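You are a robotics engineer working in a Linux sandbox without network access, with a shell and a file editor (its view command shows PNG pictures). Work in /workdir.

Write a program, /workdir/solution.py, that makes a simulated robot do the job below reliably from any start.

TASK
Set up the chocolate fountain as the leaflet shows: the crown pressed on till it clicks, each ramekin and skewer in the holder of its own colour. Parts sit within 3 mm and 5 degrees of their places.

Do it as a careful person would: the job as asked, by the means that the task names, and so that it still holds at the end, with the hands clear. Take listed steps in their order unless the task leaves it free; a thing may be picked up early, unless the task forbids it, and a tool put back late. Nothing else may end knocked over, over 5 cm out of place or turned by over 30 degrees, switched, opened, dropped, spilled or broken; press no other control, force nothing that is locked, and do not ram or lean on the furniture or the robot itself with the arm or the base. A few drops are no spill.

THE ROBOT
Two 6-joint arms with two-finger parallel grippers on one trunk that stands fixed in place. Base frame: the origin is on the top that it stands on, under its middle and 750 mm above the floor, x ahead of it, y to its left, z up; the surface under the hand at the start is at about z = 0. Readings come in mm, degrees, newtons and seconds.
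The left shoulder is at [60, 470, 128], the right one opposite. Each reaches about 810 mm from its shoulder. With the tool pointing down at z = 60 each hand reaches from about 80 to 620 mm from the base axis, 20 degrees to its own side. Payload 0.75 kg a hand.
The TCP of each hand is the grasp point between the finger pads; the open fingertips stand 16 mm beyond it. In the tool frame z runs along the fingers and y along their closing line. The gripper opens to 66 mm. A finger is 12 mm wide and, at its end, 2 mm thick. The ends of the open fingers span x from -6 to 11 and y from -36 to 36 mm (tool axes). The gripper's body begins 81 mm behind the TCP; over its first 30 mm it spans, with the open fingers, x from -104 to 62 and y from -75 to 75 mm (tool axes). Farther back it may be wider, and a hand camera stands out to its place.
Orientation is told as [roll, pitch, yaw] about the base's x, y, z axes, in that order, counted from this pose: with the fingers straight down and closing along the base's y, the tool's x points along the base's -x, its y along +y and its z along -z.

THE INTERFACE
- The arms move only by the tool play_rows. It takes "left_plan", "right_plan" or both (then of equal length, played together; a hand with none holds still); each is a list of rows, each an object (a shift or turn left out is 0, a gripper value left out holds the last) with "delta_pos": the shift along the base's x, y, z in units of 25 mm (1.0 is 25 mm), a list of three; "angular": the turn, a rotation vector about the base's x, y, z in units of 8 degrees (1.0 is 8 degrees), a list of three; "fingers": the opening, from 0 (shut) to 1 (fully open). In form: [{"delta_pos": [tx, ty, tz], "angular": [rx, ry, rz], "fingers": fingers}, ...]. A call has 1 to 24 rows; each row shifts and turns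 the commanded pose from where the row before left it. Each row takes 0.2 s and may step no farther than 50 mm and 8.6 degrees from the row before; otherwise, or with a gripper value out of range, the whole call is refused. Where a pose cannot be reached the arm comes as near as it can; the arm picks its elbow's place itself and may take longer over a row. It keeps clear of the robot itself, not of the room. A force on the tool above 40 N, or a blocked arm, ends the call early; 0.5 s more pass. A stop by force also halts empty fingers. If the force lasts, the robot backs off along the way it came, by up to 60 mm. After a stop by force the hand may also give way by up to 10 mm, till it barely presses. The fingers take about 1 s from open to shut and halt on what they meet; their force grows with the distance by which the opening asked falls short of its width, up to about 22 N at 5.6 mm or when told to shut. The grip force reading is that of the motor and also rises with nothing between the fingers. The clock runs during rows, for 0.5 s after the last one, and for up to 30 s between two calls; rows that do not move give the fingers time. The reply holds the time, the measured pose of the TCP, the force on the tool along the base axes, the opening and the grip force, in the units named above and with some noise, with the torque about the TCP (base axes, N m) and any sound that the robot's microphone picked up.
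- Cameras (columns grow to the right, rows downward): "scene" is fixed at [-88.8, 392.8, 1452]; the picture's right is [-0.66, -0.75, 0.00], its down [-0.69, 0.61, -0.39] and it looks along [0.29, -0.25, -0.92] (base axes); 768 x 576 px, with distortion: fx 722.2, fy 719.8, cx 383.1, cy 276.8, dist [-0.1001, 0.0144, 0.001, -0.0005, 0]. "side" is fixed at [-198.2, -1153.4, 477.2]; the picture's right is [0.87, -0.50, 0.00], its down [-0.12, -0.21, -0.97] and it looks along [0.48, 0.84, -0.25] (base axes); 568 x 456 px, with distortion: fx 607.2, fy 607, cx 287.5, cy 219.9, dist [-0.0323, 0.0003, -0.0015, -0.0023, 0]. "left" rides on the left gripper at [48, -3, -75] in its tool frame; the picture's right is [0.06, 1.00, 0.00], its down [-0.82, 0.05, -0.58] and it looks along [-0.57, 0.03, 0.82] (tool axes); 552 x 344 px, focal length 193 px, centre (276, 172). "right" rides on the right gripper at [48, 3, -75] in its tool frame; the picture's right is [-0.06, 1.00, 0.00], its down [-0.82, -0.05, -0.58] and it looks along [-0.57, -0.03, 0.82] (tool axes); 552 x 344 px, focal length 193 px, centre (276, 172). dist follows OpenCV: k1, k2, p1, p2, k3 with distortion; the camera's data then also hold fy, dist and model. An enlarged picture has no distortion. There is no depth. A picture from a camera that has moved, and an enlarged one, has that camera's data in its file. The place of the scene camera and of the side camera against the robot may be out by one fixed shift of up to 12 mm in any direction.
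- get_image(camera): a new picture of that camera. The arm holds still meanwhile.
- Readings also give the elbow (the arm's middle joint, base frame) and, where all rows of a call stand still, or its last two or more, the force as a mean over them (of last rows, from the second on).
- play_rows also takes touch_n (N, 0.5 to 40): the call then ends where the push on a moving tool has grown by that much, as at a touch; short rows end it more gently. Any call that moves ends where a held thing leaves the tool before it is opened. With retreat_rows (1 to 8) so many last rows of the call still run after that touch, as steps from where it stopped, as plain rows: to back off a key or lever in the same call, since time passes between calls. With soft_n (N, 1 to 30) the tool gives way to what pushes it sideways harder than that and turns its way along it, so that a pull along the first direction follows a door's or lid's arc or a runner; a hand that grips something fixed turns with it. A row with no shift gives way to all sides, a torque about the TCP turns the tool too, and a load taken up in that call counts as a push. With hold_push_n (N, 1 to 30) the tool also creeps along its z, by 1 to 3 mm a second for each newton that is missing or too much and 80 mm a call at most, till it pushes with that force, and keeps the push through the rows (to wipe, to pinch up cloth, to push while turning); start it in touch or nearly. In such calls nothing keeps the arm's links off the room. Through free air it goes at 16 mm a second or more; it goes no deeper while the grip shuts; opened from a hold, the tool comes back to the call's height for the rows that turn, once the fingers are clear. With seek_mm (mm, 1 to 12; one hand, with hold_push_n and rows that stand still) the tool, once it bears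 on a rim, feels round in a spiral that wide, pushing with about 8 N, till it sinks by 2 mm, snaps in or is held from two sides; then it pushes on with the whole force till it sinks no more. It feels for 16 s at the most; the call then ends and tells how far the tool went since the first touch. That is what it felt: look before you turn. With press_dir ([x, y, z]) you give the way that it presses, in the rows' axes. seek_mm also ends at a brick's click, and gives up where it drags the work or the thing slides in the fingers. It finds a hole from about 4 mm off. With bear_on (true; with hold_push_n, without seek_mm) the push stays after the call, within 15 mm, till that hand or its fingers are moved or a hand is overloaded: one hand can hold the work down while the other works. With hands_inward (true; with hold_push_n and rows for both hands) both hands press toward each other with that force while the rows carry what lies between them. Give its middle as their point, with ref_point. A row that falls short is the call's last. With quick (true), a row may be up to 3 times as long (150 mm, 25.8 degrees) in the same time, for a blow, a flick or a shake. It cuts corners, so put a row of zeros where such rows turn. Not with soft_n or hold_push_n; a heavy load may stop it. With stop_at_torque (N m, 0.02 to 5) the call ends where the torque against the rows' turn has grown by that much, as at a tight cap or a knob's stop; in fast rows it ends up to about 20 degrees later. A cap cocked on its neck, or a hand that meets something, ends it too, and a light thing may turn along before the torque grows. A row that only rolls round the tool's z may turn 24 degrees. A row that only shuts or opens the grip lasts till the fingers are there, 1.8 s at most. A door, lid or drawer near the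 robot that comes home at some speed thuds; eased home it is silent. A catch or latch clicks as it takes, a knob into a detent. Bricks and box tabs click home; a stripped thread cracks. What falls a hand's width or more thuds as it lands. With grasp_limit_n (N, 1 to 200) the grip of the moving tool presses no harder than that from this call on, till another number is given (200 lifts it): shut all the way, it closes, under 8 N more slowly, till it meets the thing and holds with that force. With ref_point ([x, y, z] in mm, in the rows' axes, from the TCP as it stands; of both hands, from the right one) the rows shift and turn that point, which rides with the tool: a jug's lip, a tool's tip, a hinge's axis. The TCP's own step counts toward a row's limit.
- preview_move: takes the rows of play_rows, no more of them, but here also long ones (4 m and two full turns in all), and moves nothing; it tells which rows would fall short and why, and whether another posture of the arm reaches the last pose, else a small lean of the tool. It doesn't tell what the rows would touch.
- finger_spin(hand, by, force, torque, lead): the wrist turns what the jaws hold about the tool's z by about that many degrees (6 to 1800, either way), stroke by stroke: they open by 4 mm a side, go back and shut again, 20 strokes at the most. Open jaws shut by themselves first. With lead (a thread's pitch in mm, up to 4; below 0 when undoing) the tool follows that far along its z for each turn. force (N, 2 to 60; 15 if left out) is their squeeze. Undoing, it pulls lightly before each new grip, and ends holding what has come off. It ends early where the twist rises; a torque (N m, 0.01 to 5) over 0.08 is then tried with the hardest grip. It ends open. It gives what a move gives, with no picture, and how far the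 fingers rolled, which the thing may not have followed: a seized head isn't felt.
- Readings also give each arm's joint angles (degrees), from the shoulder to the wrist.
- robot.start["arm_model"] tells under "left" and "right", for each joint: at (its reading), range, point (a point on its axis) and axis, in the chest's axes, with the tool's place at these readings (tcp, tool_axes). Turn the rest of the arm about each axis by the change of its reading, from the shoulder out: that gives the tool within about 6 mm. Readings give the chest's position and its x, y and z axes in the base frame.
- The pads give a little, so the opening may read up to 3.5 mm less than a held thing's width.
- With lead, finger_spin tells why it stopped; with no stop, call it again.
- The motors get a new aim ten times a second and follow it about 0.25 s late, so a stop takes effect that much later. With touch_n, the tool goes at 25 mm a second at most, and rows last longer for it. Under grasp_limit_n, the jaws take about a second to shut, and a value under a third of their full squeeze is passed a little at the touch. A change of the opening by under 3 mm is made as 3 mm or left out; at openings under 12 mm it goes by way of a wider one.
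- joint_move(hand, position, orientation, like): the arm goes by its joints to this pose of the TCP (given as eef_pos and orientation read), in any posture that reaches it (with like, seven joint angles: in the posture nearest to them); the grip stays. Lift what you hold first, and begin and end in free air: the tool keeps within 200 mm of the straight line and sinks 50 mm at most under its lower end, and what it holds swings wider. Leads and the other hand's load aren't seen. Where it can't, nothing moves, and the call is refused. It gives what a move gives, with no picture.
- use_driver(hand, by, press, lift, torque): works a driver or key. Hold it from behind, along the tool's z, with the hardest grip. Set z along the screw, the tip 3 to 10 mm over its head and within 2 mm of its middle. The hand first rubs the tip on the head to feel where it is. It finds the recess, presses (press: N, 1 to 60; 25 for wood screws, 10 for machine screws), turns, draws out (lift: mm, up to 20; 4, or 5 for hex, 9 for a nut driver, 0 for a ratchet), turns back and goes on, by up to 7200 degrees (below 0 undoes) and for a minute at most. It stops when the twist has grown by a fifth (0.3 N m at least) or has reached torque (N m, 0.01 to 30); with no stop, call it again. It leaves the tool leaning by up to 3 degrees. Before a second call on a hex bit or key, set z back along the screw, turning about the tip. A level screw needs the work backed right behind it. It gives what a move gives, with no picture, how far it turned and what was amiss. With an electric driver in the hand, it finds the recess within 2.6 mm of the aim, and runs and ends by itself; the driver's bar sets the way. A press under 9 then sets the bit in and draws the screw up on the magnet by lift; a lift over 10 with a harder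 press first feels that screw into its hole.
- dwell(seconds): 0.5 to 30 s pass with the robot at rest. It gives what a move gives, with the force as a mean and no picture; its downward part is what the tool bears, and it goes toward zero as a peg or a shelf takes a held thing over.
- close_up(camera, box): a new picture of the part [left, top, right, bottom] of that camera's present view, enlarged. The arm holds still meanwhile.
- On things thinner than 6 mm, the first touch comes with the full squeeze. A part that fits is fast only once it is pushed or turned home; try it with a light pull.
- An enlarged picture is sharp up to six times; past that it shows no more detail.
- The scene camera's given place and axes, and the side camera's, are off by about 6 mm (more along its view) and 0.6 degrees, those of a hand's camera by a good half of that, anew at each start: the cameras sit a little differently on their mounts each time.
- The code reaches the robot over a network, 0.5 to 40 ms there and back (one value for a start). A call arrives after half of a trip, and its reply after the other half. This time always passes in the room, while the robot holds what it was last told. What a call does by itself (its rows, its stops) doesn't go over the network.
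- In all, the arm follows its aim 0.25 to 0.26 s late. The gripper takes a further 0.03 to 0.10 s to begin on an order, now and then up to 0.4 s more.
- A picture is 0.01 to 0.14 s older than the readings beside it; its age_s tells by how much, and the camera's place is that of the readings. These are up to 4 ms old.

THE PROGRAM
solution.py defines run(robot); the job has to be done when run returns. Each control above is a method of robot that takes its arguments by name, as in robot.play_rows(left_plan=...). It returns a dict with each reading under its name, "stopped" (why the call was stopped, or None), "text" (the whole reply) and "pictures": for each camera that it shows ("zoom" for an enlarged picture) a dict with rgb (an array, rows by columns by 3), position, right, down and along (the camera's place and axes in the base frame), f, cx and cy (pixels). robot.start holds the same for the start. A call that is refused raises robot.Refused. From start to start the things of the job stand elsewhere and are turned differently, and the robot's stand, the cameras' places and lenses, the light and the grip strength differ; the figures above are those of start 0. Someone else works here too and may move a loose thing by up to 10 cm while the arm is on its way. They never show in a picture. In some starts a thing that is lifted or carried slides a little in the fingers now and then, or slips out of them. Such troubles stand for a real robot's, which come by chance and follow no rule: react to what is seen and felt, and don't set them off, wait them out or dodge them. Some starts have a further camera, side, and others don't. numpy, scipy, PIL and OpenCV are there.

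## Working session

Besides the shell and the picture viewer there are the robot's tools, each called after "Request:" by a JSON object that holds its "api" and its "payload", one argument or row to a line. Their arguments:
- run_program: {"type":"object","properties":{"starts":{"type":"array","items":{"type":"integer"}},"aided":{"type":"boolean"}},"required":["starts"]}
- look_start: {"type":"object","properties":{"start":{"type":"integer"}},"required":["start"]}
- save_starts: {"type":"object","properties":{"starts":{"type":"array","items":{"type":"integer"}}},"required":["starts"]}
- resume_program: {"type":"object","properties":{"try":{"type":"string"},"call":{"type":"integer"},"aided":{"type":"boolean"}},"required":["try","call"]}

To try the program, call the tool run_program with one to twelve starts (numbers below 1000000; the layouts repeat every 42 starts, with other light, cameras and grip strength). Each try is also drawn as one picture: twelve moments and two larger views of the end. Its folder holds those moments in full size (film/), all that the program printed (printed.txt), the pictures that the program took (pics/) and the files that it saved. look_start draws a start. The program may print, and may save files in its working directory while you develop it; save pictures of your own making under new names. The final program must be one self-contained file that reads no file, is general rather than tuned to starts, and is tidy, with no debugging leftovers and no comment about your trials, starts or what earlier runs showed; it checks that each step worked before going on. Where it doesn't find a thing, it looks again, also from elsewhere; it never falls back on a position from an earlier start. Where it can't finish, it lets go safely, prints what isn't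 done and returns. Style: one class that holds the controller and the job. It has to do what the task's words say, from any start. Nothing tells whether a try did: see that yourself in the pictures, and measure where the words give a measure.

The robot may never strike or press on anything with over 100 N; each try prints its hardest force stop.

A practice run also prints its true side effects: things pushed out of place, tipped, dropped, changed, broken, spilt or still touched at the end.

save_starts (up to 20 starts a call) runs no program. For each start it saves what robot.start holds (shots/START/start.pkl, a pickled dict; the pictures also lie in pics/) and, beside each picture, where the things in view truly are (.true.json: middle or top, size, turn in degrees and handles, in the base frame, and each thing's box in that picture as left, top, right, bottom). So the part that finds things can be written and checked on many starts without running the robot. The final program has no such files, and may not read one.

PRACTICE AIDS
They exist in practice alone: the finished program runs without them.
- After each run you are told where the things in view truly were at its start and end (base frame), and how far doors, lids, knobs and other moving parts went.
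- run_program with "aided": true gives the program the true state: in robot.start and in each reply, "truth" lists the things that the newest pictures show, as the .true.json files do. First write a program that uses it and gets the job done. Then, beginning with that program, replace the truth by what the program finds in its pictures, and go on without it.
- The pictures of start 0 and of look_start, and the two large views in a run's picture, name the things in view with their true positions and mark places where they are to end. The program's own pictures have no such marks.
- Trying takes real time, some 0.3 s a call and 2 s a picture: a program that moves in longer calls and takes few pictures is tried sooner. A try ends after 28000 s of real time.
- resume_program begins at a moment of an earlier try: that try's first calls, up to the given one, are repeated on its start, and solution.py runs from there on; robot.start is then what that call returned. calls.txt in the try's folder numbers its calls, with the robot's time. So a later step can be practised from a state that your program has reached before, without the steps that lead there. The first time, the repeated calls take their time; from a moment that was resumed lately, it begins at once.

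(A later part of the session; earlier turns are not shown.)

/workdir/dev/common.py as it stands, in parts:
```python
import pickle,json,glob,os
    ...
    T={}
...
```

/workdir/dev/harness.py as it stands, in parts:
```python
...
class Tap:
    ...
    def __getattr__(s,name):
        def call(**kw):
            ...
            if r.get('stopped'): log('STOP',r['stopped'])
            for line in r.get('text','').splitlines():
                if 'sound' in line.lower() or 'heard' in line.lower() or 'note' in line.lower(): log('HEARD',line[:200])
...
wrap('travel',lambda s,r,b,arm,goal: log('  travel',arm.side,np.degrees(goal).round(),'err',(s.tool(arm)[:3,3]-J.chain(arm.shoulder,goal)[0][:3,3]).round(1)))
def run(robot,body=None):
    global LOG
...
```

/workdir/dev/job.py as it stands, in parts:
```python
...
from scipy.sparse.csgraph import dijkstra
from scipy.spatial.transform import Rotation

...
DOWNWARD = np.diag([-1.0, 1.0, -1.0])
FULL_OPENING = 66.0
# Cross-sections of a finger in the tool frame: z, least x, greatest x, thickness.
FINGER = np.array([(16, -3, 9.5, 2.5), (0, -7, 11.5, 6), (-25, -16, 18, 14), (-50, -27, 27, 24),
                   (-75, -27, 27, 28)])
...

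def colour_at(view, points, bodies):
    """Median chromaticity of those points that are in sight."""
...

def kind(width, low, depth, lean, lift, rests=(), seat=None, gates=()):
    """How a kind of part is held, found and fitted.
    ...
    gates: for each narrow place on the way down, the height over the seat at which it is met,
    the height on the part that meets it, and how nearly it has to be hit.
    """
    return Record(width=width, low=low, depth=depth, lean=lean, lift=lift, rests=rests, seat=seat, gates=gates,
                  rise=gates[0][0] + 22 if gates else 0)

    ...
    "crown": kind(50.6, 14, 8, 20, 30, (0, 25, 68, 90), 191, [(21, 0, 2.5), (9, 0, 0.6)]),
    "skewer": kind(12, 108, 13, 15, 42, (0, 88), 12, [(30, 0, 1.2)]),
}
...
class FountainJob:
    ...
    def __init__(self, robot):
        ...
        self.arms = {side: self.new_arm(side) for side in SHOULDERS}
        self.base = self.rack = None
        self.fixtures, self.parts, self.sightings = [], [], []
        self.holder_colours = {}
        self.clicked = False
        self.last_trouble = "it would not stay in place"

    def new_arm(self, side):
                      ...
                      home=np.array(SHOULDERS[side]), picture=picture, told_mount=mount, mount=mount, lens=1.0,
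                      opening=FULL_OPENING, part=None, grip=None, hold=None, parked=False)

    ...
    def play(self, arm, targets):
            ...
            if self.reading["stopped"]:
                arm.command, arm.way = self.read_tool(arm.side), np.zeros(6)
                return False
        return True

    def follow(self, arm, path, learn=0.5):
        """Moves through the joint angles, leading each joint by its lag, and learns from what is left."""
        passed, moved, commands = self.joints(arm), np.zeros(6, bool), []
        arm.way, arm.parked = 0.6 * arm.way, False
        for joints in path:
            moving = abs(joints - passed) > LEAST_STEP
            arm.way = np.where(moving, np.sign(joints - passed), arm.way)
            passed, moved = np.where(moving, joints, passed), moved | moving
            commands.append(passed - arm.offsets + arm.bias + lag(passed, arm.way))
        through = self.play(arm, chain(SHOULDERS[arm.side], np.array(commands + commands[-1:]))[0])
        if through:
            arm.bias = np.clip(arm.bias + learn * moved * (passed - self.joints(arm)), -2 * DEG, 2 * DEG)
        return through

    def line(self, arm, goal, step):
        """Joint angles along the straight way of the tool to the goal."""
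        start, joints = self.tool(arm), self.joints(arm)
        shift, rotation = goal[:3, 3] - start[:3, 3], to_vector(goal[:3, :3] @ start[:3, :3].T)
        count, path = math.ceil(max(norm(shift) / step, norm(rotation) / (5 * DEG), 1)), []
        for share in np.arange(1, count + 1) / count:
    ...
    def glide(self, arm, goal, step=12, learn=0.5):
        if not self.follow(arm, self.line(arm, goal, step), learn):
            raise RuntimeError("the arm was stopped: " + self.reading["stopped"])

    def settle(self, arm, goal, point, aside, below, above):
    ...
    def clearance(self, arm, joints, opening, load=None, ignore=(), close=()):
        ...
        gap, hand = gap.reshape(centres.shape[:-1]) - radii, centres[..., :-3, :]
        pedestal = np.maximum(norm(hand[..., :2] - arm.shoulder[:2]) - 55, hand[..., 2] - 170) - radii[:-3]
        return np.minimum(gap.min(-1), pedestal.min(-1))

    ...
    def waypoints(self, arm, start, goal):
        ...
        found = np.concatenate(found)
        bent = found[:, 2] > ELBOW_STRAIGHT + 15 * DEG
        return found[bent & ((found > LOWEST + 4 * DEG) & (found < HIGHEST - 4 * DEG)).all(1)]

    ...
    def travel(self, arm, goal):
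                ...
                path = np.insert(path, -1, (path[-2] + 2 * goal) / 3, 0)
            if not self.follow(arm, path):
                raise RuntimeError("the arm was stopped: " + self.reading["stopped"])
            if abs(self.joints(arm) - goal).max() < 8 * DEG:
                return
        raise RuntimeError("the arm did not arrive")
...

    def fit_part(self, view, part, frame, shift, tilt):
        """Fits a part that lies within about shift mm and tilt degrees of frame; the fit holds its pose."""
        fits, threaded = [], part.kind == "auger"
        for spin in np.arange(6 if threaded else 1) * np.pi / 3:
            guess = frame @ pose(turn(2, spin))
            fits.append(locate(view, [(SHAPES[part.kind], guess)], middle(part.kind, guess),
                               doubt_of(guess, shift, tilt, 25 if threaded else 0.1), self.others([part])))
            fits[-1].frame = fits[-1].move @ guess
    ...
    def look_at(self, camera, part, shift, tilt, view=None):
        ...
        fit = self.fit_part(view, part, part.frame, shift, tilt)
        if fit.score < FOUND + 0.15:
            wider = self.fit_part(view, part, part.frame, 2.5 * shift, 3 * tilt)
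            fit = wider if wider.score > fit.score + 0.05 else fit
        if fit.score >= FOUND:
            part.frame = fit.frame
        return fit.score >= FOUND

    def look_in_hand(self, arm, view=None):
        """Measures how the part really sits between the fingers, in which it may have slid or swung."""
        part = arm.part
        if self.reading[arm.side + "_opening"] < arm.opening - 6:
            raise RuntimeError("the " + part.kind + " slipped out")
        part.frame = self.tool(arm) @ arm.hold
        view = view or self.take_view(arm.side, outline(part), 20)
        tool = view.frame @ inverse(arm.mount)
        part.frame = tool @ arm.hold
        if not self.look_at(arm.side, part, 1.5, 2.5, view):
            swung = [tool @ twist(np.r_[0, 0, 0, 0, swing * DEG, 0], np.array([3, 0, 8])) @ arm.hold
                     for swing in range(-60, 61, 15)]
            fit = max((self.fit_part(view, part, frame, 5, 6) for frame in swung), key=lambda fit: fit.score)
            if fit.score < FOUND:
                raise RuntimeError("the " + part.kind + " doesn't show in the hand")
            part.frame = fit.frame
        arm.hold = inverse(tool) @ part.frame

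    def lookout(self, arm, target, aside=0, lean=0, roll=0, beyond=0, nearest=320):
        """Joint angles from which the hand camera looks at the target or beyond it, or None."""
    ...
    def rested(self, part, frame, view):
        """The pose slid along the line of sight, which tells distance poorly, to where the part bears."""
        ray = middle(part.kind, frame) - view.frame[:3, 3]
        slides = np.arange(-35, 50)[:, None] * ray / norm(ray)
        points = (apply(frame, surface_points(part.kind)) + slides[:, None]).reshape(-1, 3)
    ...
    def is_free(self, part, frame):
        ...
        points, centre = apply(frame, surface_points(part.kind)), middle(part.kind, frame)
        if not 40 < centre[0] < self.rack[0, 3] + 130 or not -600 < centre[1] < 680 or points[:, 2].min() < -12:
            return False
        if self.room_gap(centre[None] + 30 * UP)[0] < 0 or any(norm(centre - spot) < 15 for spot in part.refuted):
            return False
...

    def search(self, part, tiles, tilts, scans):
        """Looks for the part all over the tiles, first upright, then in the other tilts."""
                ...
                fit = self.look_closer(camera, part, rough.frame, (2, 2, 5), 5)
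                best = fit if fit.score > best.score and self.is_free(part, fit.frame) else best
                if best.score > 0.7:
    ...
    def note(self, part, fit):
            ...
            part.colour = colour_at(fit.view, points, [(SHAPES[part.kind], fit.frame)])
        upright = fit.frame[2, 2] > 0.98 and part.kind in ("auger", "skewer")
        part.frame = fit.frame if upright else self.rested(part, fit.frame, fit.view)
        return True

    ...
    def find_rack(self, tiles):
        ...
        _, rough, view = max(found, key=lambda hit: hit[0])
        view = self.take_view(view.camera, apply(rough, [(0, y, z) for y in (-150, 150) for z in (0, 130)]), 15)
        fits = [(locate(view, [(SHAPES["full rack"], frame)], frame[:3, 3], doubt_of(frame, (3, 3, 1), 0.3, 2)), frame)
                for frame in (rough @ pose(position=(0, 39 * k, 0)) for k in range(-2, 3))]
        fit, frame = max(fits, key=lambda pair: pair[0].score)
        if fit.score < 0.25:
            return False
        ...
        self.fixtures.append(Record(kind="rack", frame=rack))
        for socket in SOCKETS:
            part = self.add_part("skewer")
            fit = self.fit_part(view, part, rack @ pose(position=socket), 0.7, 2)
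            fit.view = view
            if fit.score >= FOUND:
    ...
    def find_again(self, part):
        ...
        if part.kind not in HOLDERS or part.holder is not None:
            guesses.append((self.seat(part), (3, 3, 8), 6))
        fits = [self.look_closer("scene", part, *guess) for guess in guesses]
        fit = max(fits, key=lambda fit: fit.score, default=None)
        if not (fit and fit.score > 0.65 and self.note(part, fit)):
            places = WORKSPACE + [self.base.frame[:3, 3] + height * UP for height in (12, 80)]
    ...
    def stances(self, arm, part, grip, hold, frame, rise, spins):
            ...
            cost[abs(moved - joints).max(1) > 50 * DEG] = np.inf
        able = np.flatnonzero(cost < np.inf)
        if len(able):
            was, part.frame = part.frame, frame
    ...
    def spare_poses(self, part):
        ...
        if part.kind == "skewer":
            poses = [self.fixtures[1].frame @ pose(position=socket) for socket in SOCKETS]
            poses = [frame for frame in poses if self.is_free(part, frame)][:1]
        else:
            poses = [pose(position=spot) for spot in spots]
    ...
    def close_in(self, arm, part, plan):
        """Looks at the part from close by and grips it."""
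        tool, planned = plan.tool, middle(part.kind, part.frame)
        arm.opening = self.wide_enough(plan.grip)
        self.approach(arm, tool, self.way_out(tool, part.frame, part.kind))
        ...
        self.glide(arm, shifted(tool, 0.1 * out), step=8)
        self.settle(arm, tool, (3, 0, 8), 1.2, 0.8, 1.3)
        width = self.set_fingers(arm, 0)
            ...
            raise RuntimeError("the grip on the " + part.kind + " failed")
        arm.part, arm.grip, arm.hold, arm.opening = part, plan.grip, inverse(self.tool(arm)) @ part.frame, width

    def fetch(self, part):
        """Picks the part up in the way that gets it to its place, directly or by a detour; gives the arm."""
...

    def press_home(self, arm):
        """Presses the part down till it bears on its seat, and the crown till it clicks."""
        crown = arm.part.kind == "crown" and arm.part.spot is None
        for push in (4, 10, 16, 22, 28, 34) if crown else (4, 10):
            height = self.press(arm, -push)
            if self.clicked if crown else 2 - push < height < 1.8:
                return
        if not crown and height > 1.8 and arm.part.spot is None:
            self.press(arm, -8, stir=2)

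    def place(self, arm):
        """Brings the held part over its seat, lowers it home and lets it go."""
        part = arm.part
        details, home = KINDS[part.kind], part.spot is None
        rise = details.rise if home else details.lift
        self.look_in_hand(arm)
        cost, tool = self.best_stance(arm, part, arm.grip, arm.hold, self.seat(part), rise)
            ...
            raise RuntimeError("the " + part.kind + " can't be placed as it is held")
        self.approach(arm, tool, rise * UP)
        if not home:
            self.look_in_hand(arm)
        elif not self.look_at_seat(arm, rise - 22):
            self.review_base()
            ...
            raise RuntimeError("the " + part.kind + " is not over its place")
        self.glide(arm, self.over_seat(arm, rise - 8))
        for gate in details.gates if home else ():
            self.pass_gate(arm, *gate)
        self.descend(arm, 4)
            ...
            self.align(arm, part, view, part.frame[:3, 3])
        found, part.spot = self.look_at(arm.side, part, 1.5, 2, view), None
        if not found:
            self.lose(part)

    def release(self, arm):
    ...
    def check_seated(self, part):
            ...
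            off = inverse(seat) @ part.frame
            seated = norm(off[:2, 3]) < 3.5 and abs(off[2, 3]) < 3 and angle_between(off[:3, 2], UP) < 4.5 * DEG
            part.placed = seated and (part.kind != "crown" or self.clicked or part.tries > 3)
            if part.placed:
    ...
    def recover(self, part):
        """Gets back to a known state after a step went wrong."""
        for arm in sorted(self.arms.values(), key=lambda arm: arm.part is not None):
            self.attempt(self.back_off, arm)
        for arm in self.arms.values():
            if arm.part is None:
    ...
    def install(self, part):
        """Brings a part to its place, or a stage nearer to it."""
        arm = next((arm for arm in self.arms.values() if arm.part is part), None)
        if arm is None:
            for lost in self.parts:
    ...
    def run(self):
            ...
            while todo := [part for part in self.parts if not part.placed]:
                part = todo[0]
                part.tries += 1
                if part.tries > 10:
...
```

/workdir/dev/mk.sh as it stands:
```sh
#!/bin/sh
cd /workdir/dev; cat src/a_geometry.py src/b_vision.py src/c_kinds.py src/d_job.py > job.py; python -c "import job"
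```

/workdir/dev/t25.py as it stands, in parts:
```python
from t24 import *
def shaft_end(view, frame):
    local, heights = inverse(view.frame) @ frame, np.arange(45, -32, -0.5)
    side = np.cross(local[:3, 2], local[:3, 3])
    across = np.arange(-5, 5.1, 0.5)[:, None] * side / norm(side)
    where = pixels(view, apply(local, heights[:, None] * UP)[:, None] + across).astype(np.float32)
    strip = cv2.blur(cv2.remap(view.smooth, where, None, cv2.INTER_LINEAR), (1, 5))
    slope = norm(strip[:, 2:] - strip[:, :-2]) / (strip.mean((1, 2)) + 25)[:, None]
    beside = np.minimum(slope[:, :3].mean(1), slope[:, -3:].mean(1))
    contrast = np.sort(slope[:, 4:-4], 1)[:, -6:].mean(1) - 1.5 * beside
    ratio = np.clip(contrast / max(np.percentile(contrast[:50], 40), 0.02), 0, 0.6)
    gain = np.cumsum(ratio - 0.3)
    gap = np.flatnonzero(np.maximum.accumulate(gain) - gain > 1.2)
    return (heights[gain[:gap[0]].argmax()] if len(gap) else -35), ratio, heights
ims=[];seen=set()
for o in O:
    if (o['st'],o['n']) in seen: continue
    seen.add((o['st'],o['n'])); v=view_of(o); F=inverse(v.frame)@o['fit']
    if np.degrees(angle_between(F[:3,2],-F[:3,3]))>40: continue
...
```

View /workdir/dev/a.png

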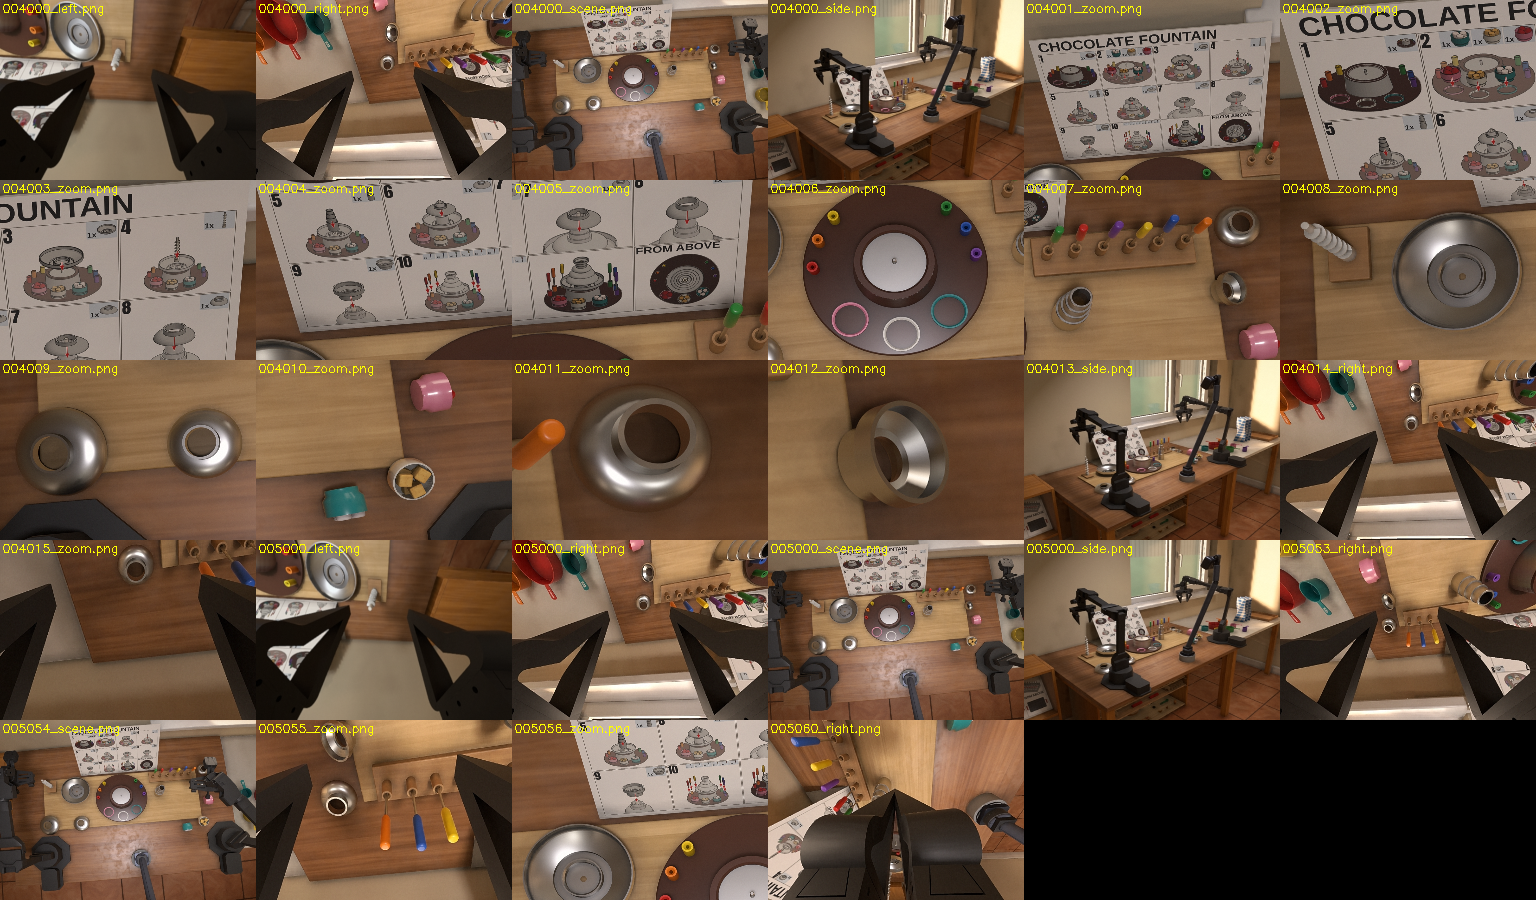

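```bash
cd /workdir/dev && cat > ed.py <<'EOF'
def sub(name,*pairs):
    p='/workdir/dev/src/'+name+'.py'; s=open(p).read()
    for a,b in zip(pairs[::2],pairs[1::2]):
        assert s.count(a)==1,(s.count(a),a)
        s=s.replace(a,b)
    open(p,'w').write(s)
def method(name,first,upto,text):
    p='/workdir/dev/src/'+name+'.py'; s=open(p).read()
    a=s.index(first); b=s.index(upto,a+1); open(p,'w').write(s[:a]+text+s[b:])
EOF
python - <<'EOF'
from ed import *
sub('d_job',
'''        self.clicked = False
''','''        self.clicked = False
        self.stance, self.failed_stances = None, []
''',
'''        self.base = self.rack = None
        self.fixtures, self.parts, self.sightings = [], [], []
''','''        self.base = self.rack = None
        self.fixtures, self.parts, self.sightings, self.sockets = [], [], [], []
''',
'''                arm.command, arm.way = self.read_tool(arm.side), np.zeros(6)
                return False
        return True
''','''                arm.command, arm.way = self.read_tool(arm.side), np.zeros(6)
                return False
            if any(key.startswith(arm.side + " hand out of reach") for key in self.reading):
                joints = self.read_joints(arm.side)
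                arm.command = chain(SHOULDERS[arm.side], joints + arm.bias + lag(joints, arm.way))[0]
                return False
        return True

    def halt(self):
        return RuntimeError("the arm was stopped: " + (self.reading["stopped"] or "it can't reach there"))

    def swing(self, arm, joints):
        """Goes by the joints, which alone takes the wrist through its straight posture."""
        arm.way, arm.parked = np.sign(joints - self.joints(arm)), False
        told = joints - arm.offsets + arm.bias + lag(joints, arm.way)
        tool = chain(SHOULDERS[arm.side], told)[0]
        self.reading = self.robot.joint_move(
            hand=arm.side, position=tool[:3, 3].tolist(), like=np.insert(told * JOINT_SIGNS[arm.side] / DEG, 2, 0).tolist(),
            orientation=Rotation.from_matrix(tool[:3, :3] @ DOWNWARD).as_euler("xyz", degrees=True).tolist())
        arm.command = self.read_tool(arm.side) if self.reading["stopped"] else tool
        if self.reading["stopped"]:
            raise self.halt()
''',
'''        if not self.follow(arm, self.line(arm, goal, step), learn):
            raise RuntimeError("the arm was stopped: " + self.reading["stopped"])
''','''        if not self.follow(arm, self.line(arm, goal, step), learn):
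            raise self.halt()
''',
'''        pedestal = np.maximum(norm(hand[..., :2] - arm.shoulder[:2]) - 55, hand[..., 2] - 170) - radii[:-3]
''','''        pedestal = norm(hand - (*arm.shoulder[:2], 57)) - 115 - radii[:-3]
''',
'''        bent = found[:, 2] > ELBOW_STRAIGHT + 15 * DEG
''','''        bent = (found[:, 2] > ELBOW_STRAIGHT + 15 * DEG) & (abs(found[:, 4]) > 12 * DEG)
''',
'''            if not self.follow(arm, path):
                raise RuntimeError("the arm was stopped: " + self.reading["stopped"])
            if abs(self.joints(arm) - goal).max() < 8 * DEG:
''','''            path = path[(abs(path[:, 4]) > 8 * DEG) | (np.arange(len(path)) == len(path) - 1)]
            for leg in np.split(path, np.flatnonzero(np.diff(np.sign(path[:, 4]))) + 1):
                if self.joints(arm)[4] * np.sign(leg[0, 4]) < 6 * DEG:
                    self.swing(arm, leg[0])
                if not self.follow(arm, leg):
                    raise self.halt()
            if abs(self.joints(arm) - goal).max() < 8 * DEG:
''',
# fitting
'''    def fit_part(self, view, part, frame, shift, tilt):
        """Fits a part that lies within about shift mm and tilt degrees of frame; the fit holds its pose."""
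        fits, threaded = [], part.kind == "auger"
''','''    def fit_part(self, view, part, frame, shift, tilt):
        """Fits a part that lies within about shift mm and tilt degrees of frame; the fit holds its pose."""
        fits, threaded = [], part.kind == "auger"
        pivot = next((apply(self.tool(arm), PADS) for arm in self.arms.values() if arm.part is part),
                     middle(part.kind, frame))
''',
'''            fits.append(locate(view, [(SHAPES[part.kind], guess)], middle(part.kind, guess),
''','''            fits.append(locate(view, [(SHAPES[part.kind], guess)], pivot,
''',
'''        if fit.score < FOUND + 0.15:
            wider = self.fit_part(view, part, part.frame, 2.5 * shift, 3 * tilt)
            fit = wider if wider.score > fit.score + 0.05 else fit
''','''        if fit.score < FOUND + 0.15:
            wider = self.fit_part(view, part, part.frame, 2.5 * shift, 3 * tilt)
            fit = wider if wider.score > fit.score + 0.12 else fit
''',
'''        if not self.look_at(arm.side, part, 1.5, 2.5, view):
            swung = [tool @ twist(np.r_[0, 0, 0, 0, swing * DEG, 0], np.array([3, 0, 8])) @ arm.hold
''','''        if not self.look_at(arm.side, part, *((0.3, 0.3) if arm.sighted else (1.2, 2.5)), view):
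            swung = [tool @ twist(np.r_[0, 0, 0, 0, swing * DEG, 0], PADS) @ arm.hold
''',
'''            part.frame = fit.frame
        arm.hold = inverse(tool) @ part.frame
''','''            part.frame = fit.frame
        arm.hold = inverse(tool) @ part.frame

    def sight_tip(self, arm):
        """Corrects a held skewer's tilt, which its outline hardly tells, by where its tip shows."""
        holds, arm.sighted = [], False
        for height in (90, 80, 70, 105, 120):
            self.glide(arm, self.over_seat(arm, height))
            view = self.take_view(arm.side, apply(self.tool(arm) @ arm.hold, [-40 * UP, 128 * UP]), 12)
            self.look_in_hand(arm, view)
            end = shaft_end(view, arm.part.frame)
            if end is not None:
                eye, sides = arm.mount[:3, 3], apply(arm.hold, [0 * UP, end * UP])
                rays = (sides - eye) / norm(sides - eye)[:, None]
                swing = np.cross(*(np.array([sides[0], eye + rays[1] * norm(sides[0] - eye)]) - PADS))
                slant = abs(rays[0] @ arm.hold[:3, 2])
                holds.append(twist(np.r_[0, 0, 0, swing / norm(sides[0] - PADS) ** 2 / slant ** 2], PADS) @ arm.hold)
                if any(norm(hold[:3, 3] - holds[-1][:3, 3]) < 1.5 for hold in holds[:-1]):
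                    arm.hold, arm.sighted = holds[-1], True
                    return
        raise RuntimeError("the skewer's tip doesn't show")
''',
'''opening=FULL_OPENING, part=None, grip=None, hold=None, parked=False)''','''opening=FULL_OPENING, part=None, grip=None, hold=None, sighted=False, parked=False)''',
# searching
'''        if not 40 < centre[0] < self.rack[0, 3] + 130 or not -600 < centre[1] < 680 or points[:, 2].min() < -12:
            return False
''','''        if not 40 < centre[0] < self.rack[0, 3] + 130 or not -600 < centre[1] < 680 or points[:, 2].min() < -14:
            return False
''',
'''    def search(self, part, tiles, tilts, scans):''','''    def is_genuine(self, part, fit):
        """Whether a fit shows the part itself, and not edges of things that are known to be there."""
        view, frame = fit.view, fit.frame
        sight = middle(part.kind, frame) - view.frame[:3, 3]
        if not fit.score or part.kind == "skewer" and abs(sight @ frame[:3, 2]) > 0.99 * norm(sight):
            return False
        known = visible_edges(view, self.others([part]), gap=2, most=20000).points
        gaps = KDTree(pixels(view, known)).query(pixels(view, fit.edges.points))[0] * norm(sight) / view.focal
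        return (gaps < 0.9).mean() < 0.55 and self.is_free(part, self.rested(part, frame, view))

    def search(self, part, tiles, tilts, scans):''',
'''fit.score > best.score and self.is_free(part, fit.frame) else best''','''fit.score > best.score and self.is_genuine(part, fit) else best''',
'''        upright = fit.frame[2, 2] > 0.98 and part.kind in ("auger", "skewer")
        part.frame = fit.frame if upright else self.rested(part, fit.frame, fit.view)
''','''        part.frame = self.rested(part, fit.frame, fit.view)
''',
'''        ray = middle(part.kind, frame) - view.frame[:3, 3]
        slides''','''        if frame[2, 2] > 0.98 and part.kind in ("auger", "skewer"):
            return frame
        ray = middle(part.kind, frame) - view.frame[:3, 3]
        slides''',
'''[(0, y, z) for y in (-150, 150) for z in (0, 130)]), 15)''','''[(0, y, z) for y in (-215, 215) for z in (0, 130)]), 15)''',
'''for k in range(-2, 3))]
        fit, frame = max(fits, key=lambda pair: pair[0].score)
''','''for k in range(-3, 4))]
        fit, frame = max(fits, key=lambda pair: pair[0].score * len(pair[0].edges.points))
''',
'''        for socket in SOCKETS:
            part = self.add_part("skewer")
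            fit = self.fit_part(view, part, rack @ pose(position=socket), 0.7, 2)
''','''        self.sockets = [rack @ pose(position=socket) for socket in SOCKETS]
        view = self.take_view(view.camera, apply(rack, [(0, y, z) for y in (-100, 100) for z in (0, 130)]), 15)
        for socket in self.sockets:
            part = self.add_part("skewer")
            fit = self.fit_part(view, part, socket, 1, 2)
''',
'''            guesses.append((self.seat(part), (3, 3, 8), 6))
        fits = [self.look_closer("scene", part, *guess) for guess in guesses]
        fit = max(fits, key=lambda fit: fit.score, default=None)
''','''            guesses.append((self.seat(part), (3, 3, 5), 6))
        if part.kind == "skewer":
            guesses += [(socket, 1.5, 2) for socket in self.sockets if self.is_free(part, socket)]
        fits = [self.look_closer("scene", part, *guess) for guess in guesses]
        fit = max((fit for fit in fits if self.is_genuine(part, fit)), key=lambda fit: fit.score, default=None)
''',
'''            poses = [self.fixtures[1].frame @ pose(position=socket) for socket in SOCKETS]
            poses = [frame for frame in poses if self.is_free(part, frame)][:1]
''','''            poses = [socket for socket in self.sockets if self.is_free(part, socket)][:1]
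''',
# taboo
'''        able = np.flatnonzero(cost < np.inf)
''','''        for failed in self.failed_stances:
            unlike = ((tools - failed)[:, :3] ** 2 / (0.4, 0.4, 0.4, 40 ** 2)).sum((1, 2))
            cost += 4 * np.exp(-unlike)
        able = np.flatnonzero(cost < np.inf)
''',
'''        tool, planned = plan.tool, middle(part.kind, part.frame)
''','''        tool = self.stance = plan.tool
        planned = middle(part.kind, part.frame)
''',
'''        self.settle(arm, tool, (3, 0, 8), 1.2, 0.8, 1.3)''','''        self.settle(arm, tool, PADS, 1.2, 0.8, 1.3)
        if norm(apply(self.tool(arm), PADS) - apply(tool, PADS)) > 5:
            raise RuntimeError("the fingers don't get round the " + part.kind)''',
'''inverse(self.tool(arm)) @ part.frame, width
''','''inverse(self.tool(arm)) @ part.frame, width
        arm.sighted = False
''',
'''        self.approach(arm, tool, rise * UP)
        if not home:
            self.look_in_hand(arm)
''','''        self.stance, arm.sighted = tool, False
        self.approach(arm, tool, (90 if part.kind == "skewer" and home else rise) * UP)
        if part.kind == "skewer" and home:
            self.sight_tip(arm)
        if not home:
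            self.look_in_hand(arm)
''',
'''        """Gets back to a known state after a step went wrong."""
''','''        """Gets back to a known state after a step went wrong."""
        if self.stance is not None:
            self.failed_stances.append(self.stance)
''',
'''        arm = next((arm for arm in self.arms.values() if arm.part is part), None)
''','''        arm, self.stance = next((arm for arm in self.arms.values() if arm.part is part), None), None
''',
'''                part = todo[0]
''','''                part = min((part for part in todo if part.kind == todo[0].kind),
                           key=lambda part: (not among(part, self.held()), part.tries // 2))
''',
'''            seated = norm(off[:2, 3]) < 3.5 and abs(off[2, 3]) < 3 and angle_between(off[:3, 2], UP) < 4.5 * DEG
''','''            slack = 1.8 if part.kind in ("auger", "skewer") else 1
            seated = max(norm(off[:2, 3]) / 3.5, abs(off[2, 3]) / 3, angle_between(off[:3, 2], UP) / DEG / 4.5) < slack
''',
'''        found, part.spot = self.look_at(arm.side, part, 1.5, 2, view), None
        if not found:
            self.lose(part)
''','''        if part.kind == "skewer" and home:
            part.frame = self.seat(part)
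            found = self.fit_part(view, part, part.frame, 1.5, 1.5).score > FOUND + 0.1
        else:
            found = self.look_at(arm.side, part, 1.5, 2, view)
        part.spot = None
        if not found:
            self.lose(part)
''',
)
method('d_job','    def press_home(','    def place(','''    def press_home(self, arm):
        """Presses the part down till it bears on its seat, and the crown till it clicks."""
        part = arm.part
        if part.kind == "crown" and part.spot is None:
            for push in (4, 10, 16, 22, 28, 34):
                self.press(arm, -push)
                if self.clicked:
                    return
        elif self.press(arm, -3) > KINDS[part.kind].gates[-1][0] / 3 and part.spot is None:
            self.press(arm, -6, stir=2)

''')
sub('a_geometry','from scipy.spatial.transform','from scipy.spatial import KDTree\nfrom scipy.spatial.transform',
'FULL_OPENING = 66.0\n','FULL_OPENING = 66.0\nPADS = np.array([3.0, 0.0, 8.0])\n')
sub('b_vision','def colour_at(','''def shaft_end(view, frame):
    """Where, along the axis of a skewer at frame, its tip really shows; None if that isn't plain."""
    local, heights = inverse(view.frame) @ frame, np.arange(45, -32, -0.5)
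    side = np.cross(local[:3, 2], local[:3, 3])
    across = np.arange(-5, 5.1, 0.5)[:, None] * side / norm(side)
    where = pixels(view, apply(local, heights[:, None] * UP)[:, None] + across).astype(np.float32)
    strip = cv2.blur(cv2.remap(view.smooth, where, None, cv2.INTER_LINEAR), (1, 5))
    slope = norm(strip[:, 2:] - strip[:, :-2]) / (abs(strip).mean((1, 2)) + 25)[:, None]
    beside = np.minimum(slope[:, :3].mean(1), slope[:, -3:].mean(1))
    contrast = np.sort(slope[:, 4:-4], 1)[:, -6:].mean(1) - 1.5 * beside
    gain = np.cumsum(np.clip(contrast / max(np.percentile(contrast[:50], 40), 0.02), 0, 0.6) - 0.3)
    gaps = np.flatnonzero(np.maximum.accumulate(gain) - gain > 1.2)
    if len(gaps) and heights[gaps[0]] < 25 and (where[gaps[0]] > 0).all() and (where[gaps[0]] < view.size).all():
        return heights[gain[:gaps[0]].argmax()] + 2.3
    return None


def colour_at(''')
EOF
./mk.sh
```

```text
(no output)
```

```bash
cd /workdir/dev && python - <<'EOF'
from ed import *
method('d_job','    def sight_tip(','    def lookout(','''    def sight_tip(self, arm):
        """Corrects a held skewer's tilt, which its outline hardly tells, by where its tip shows."""
        holds, eye = [], arm.mount[:3, 3]
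        for height in (90, 78, 66, 84, 72):
            self.glide(arm, self.over_seat(arm, height))
            view = self.take_view(arm.side, apply(self.tool(arm) @ arm.hold, [-40 * UP, 128 * UP]), 12)
            self.look_in_hand(arm, view)
            end = shaft_end(view, arm.part.frame)
            if end is not None:
                tip, seen = apply(arm.hold, [0 * UP, end * UP]) - eye
                lever = tip + eye - PADS
                swing = np.cross(lever, seen * norm(tip) / norm(seen) - tip) / (lever @ tip / norm(tip)) ** 2
                holds.append(twist(np.r_[0, 0, 0, swing], PADS) @ arm.hold)
                if any(norm(hold[:3, 3] - holds[-1][:3, 3]) < 1.5 for hold in holds[:-1]):
                    arm.hold, arm.sighted = holds[-1], True
                    return
        raise RuntimeError("the skewer's tip doesn't show")

''')
sub('d_job',
'''            swung = [tool @''','''            if arm.sighted:
                arm.sighted = False
                raise RuntimeError("the skewer has moved in the fingers")
            swung = [tool @''',
'''        self.approach(arm, tool, (90 if part.kind == "skewer" and home else rise) * UP)
        if part.kind == "skewer" and home:
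            self.sight_tip(arm)
        if not home:
            self.look_in_hand(arm)
        elif not self.look_at_seat(arm, rise - 22):
            self.review_base()
''','''        self.approach(arm, tool, rise * UP)
        if part.kind == "skewer" and gates:
            self.sight_tip(arm)
        if not home:
            self.look_in_hand(arm)
        elif not self.look_at_seat(arm, gates[0][0]):
            self.review_base()
''',
'''        self.glide(arm, self.over_seat(arm, rise - 8))
        for gate in details.gates if home else ():
''','''        self.glide(arm, self.over_seat(arm, gates[0][0] + 14 if gates else rise - 8))
        for gate in gates:
''',
'''        rise = details.rise if home else details.lift
''','''        rise, gates = self.way_in(part, self.seat(part)) 
'''.replace('self.way_in(part, self.seat(part)) ','(details.rise, details.gates) if home else (details.lift, ())'),
'''> KINDS[part.kind].gates[-1][0] / 3 and''','''> min(KINDS[part.kind].gates[-1][0] / 3, 3.5) and''',
)
sub('c_kinds','seat=None, gates=()):','seat=None, gates=(), headroom=22):','rise=gates[0][0] + 22 if','rise=gates[0][0] + headroom if',
'12, [(30, 0, 1.2)]),','12, [(30, 0, 1.2)], 60),',
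'and how nearly it has to be hit.\n','and how nearly it has to be hit;\n    headroom: how far above the first of them it is brought.\n')
s=open('harness.py').read()
s=s.replace("def run(robot,body=None):",'''wrap('swing',lambda s,r,b,arm,goal: log('  swing',arm.side,np.degrees(goal).round(),np.degrees(s.joints(arm)).round()))
oldend=J.shaft_end
def shaft_end(view,frame):
    e=oldend(view,frame); log('  tip',e); F=J.inverse(view.frame)@frame
    z=np.arange(90,-42,-.33); side=np.cross(F[:3,2],F[:3,3]); side/=J.norm(side)
    im=cv2.remap(view.rgb,J.pixels(view,J.apply(F,z[:,None]*J.UP)[:,None]+np.arange(-9,9.1,.3)[:,None]*side).astype(np.float32),None,cv2.INTER_LINEAR)[...,::-1].copy()
    if e is not None: k=int((92.3-e)/.33); im[k,:18]=im[k,-18:]=(0,255,0)
    cv2.putText(im,'%d'%N[0],(2,12),0,.4,(255,255,255)); cv2.putText(im,'%.0f'%e if e is not None else '-',(2,30),0,.4,(255,255,255)); cv2.imwrite('fits/tip%04d.png'%N[0],im)
    return e
J.shaft_end=shaft_end
wrap('is_genuine',lambda s,r,b,p,f: 0 if r or f.score<.5 else log('  not genuine',p.kind,'%.2f'%f.score,fmt(f.frame)))
def run(robot,body=None):''')
s=s.replace("            for line in r.get('text'","            for k in r:\n                if 'out of reach' in k: log('STOP short',r[k])\n            for line in r.get('text'")
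open('harness.py','w').write(s)
EOF
./mk.sh; cat t16.py; printf "import os; os.environ['OPENBLAS_NUM_THREADS']='1'\nimport sys; sys.path.insert(0,'/workdir/dev')\nfrom harness import run\n" > wrapper.py; cp wrapper.py ../solution.py
```

```text
"""offline planner test with the truth (upright parts only)"""
from common import *; from dbg import *; import job as J, time, sys
from job import *
def setup(st):
    s=load(st)
    class R: start=s; Refused=KeyError
    j=J.FountainJob(R); T=truth(st)
    for a in j.arms.values(): a.parked=True
    names={'auger':'auger','dipping skewer':'skewer','fountain basin':'basin','fountain tower':'tower'}
    b=[t for t in T if t['name']=='fountain base'][0]
    j.base=Record(kind='base',frame=pose(turn(2,(b['yaw']+90)*DEG),b['centre'][:2]+[12])); j.fixtures=[j.base]
    sk=np.array([t['centre'] for t in T if t['name']=='dipping skewer']).mean(0)
    j.rack=pose(position=(sk[0],sk[1],0)); j.fixtures.append(Record(kind='rack',frame=pose(position=(sk[0],sk[1],24))))
    for t in T:
        n=t['name']
        if n=='fountain base': continue
        k=names.get(n,'ramekin' if 'ramekin' in n else n)
        p=j.add_part(k); p.frame=pose(position=t['centre'][:2]+[t['foot_top_z'][0]]); p.centre=np.array(t['centre']); p.name=n; p.tilt=t['tilt']
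        if k=='auger': j.fixtures.append(Record(kind='stand',frame=p.frame))
        if k=='ramekin': p.holder={'str':0,'spo':1,'mar':2}[n[:3]]
    for p,h in zip(sorted([p for p in j.parts if p.kind=='skewer'],key=lambda p:-p.frame[1,3]),(3,0,5,2,4,1)): p.holder=h
    p=j.add_part('crown'); p.frame=pose(position=(sk[0]-18,sk[1]-190,0)); p.tilt=0; j.parts.sort(key=lambda p:ORDER.index(p.kind))
    return j

def pl(r): return '%s%d/%.1f'%(r.arm.side[0],r.lean,r.cost) if r.cost<np.inf else 'NONE'
def decide(j,part):
    d=KINDS[part.kind]; plan=j.plan(part,j.seat(part),d.rise); txt=pl(plan)
    if plan.cost>4 and part.kind=='skewer':
        q=j.plan(part,j.meeting(),0,grip=BY_THE_NECK); txt+=' H:'+pl(q); plan=q if q.cost<plan.cost else plan
    if plan.cost>10:
        q=j.plan_relay(part,plan.cost-3); txt+=' R:'+pl(q)+(' t%d'%np.degrees(np.arccos(q.spot[2,2])) if q.cost<np.inf else '')
    return txt
if __name__=='__main__':
  for st in map(int,sys.argv[1:]):
    j=setup(st); t=time.time(); out=[]
    for p in j.parts:
        if p.tilt>4: p.frame=pose(position=(*p.centre[:2],float(j.floor(p.centre))))
    for part in j.parts:
        out.append(part.kind[:3]+('(%d)'%part.tilt if part.tilt>4 else '')+' '+decide(j,part))
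        part.frame=j.seat(part); part.placed=True
    print(st,j.base.frame[:2,3],', '.join(out),'%.0fs'%(time.time()-t),flush=True)
```

```bash
cd /workdir/dev && export OPENBLAS_NUM_THREADS=1; (timeout 500 python t16.py $(seq 0 2 41) > o1.txt 2>&1 &) ; timeout 500 python t16.py $(seq 1 2 41) > o2.txt 2>&1; sleep 20; cat o1.txt o2.txt | sort -n | python -c "
import sys,re
for l in sys.stdin:
    h,_,r=l.partition('] '); it=[x for x in r.split(', ') if 'R:' in x or re.search(r'(NONE|/([5-9]|\d\d)\.\d)( \d+s)?\s*$',x)]
    print(h.split()[0],it)
"; head -2 o1.txt
```

```text
0 []
1 []
2 []
3 []
4 []
5 []
6 []
7 []
8 []
9 []
10 []
11 []
12 ['sma NONE R:NONE']
13 []
14 []
15 []
16 []
17 []
18 []
19 []
20 []
21 []
22 []
23 []
24 []
25 []
26 []
27 []
28 []
29 []
30 ['sma r35/5.0']
31 []
32 []
33 []
34 []
35 []
36 []
37 []
38 []
39 []
40 []
41 []
0 [397.  71.] ram r15/0.2, ram(22) r15/0.9, ram l25/0.6, bas l10/1.8, aug l20/0.0, tow l45/0.5, lar l20/2.4, med l20/3.0, sma r45/3.1, cro r45/2.1, ske NONE H:r90/0.4, ske NONE H:r90/0.5, ske r20/0.2, ske NONE H:r90/0.4, ske r40/0.9, ske r30/0.4 6s
2 [347.  71.] ram r15/0.2, ram r15/0.3, ram(69) l35/2.2, bas l10/1.8, aug l20/0.0, tow l40/0.2, lar l20/2.4, med l20/3.0, sma r35/2.8, cro r40/1.8, ske NONE H:r90/0.5, ske NONE H:r90/0.8, ske r15/0.2, ske NONE H:r90/0.5, ske r30/0.5, ske r20/0.2 6s
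```

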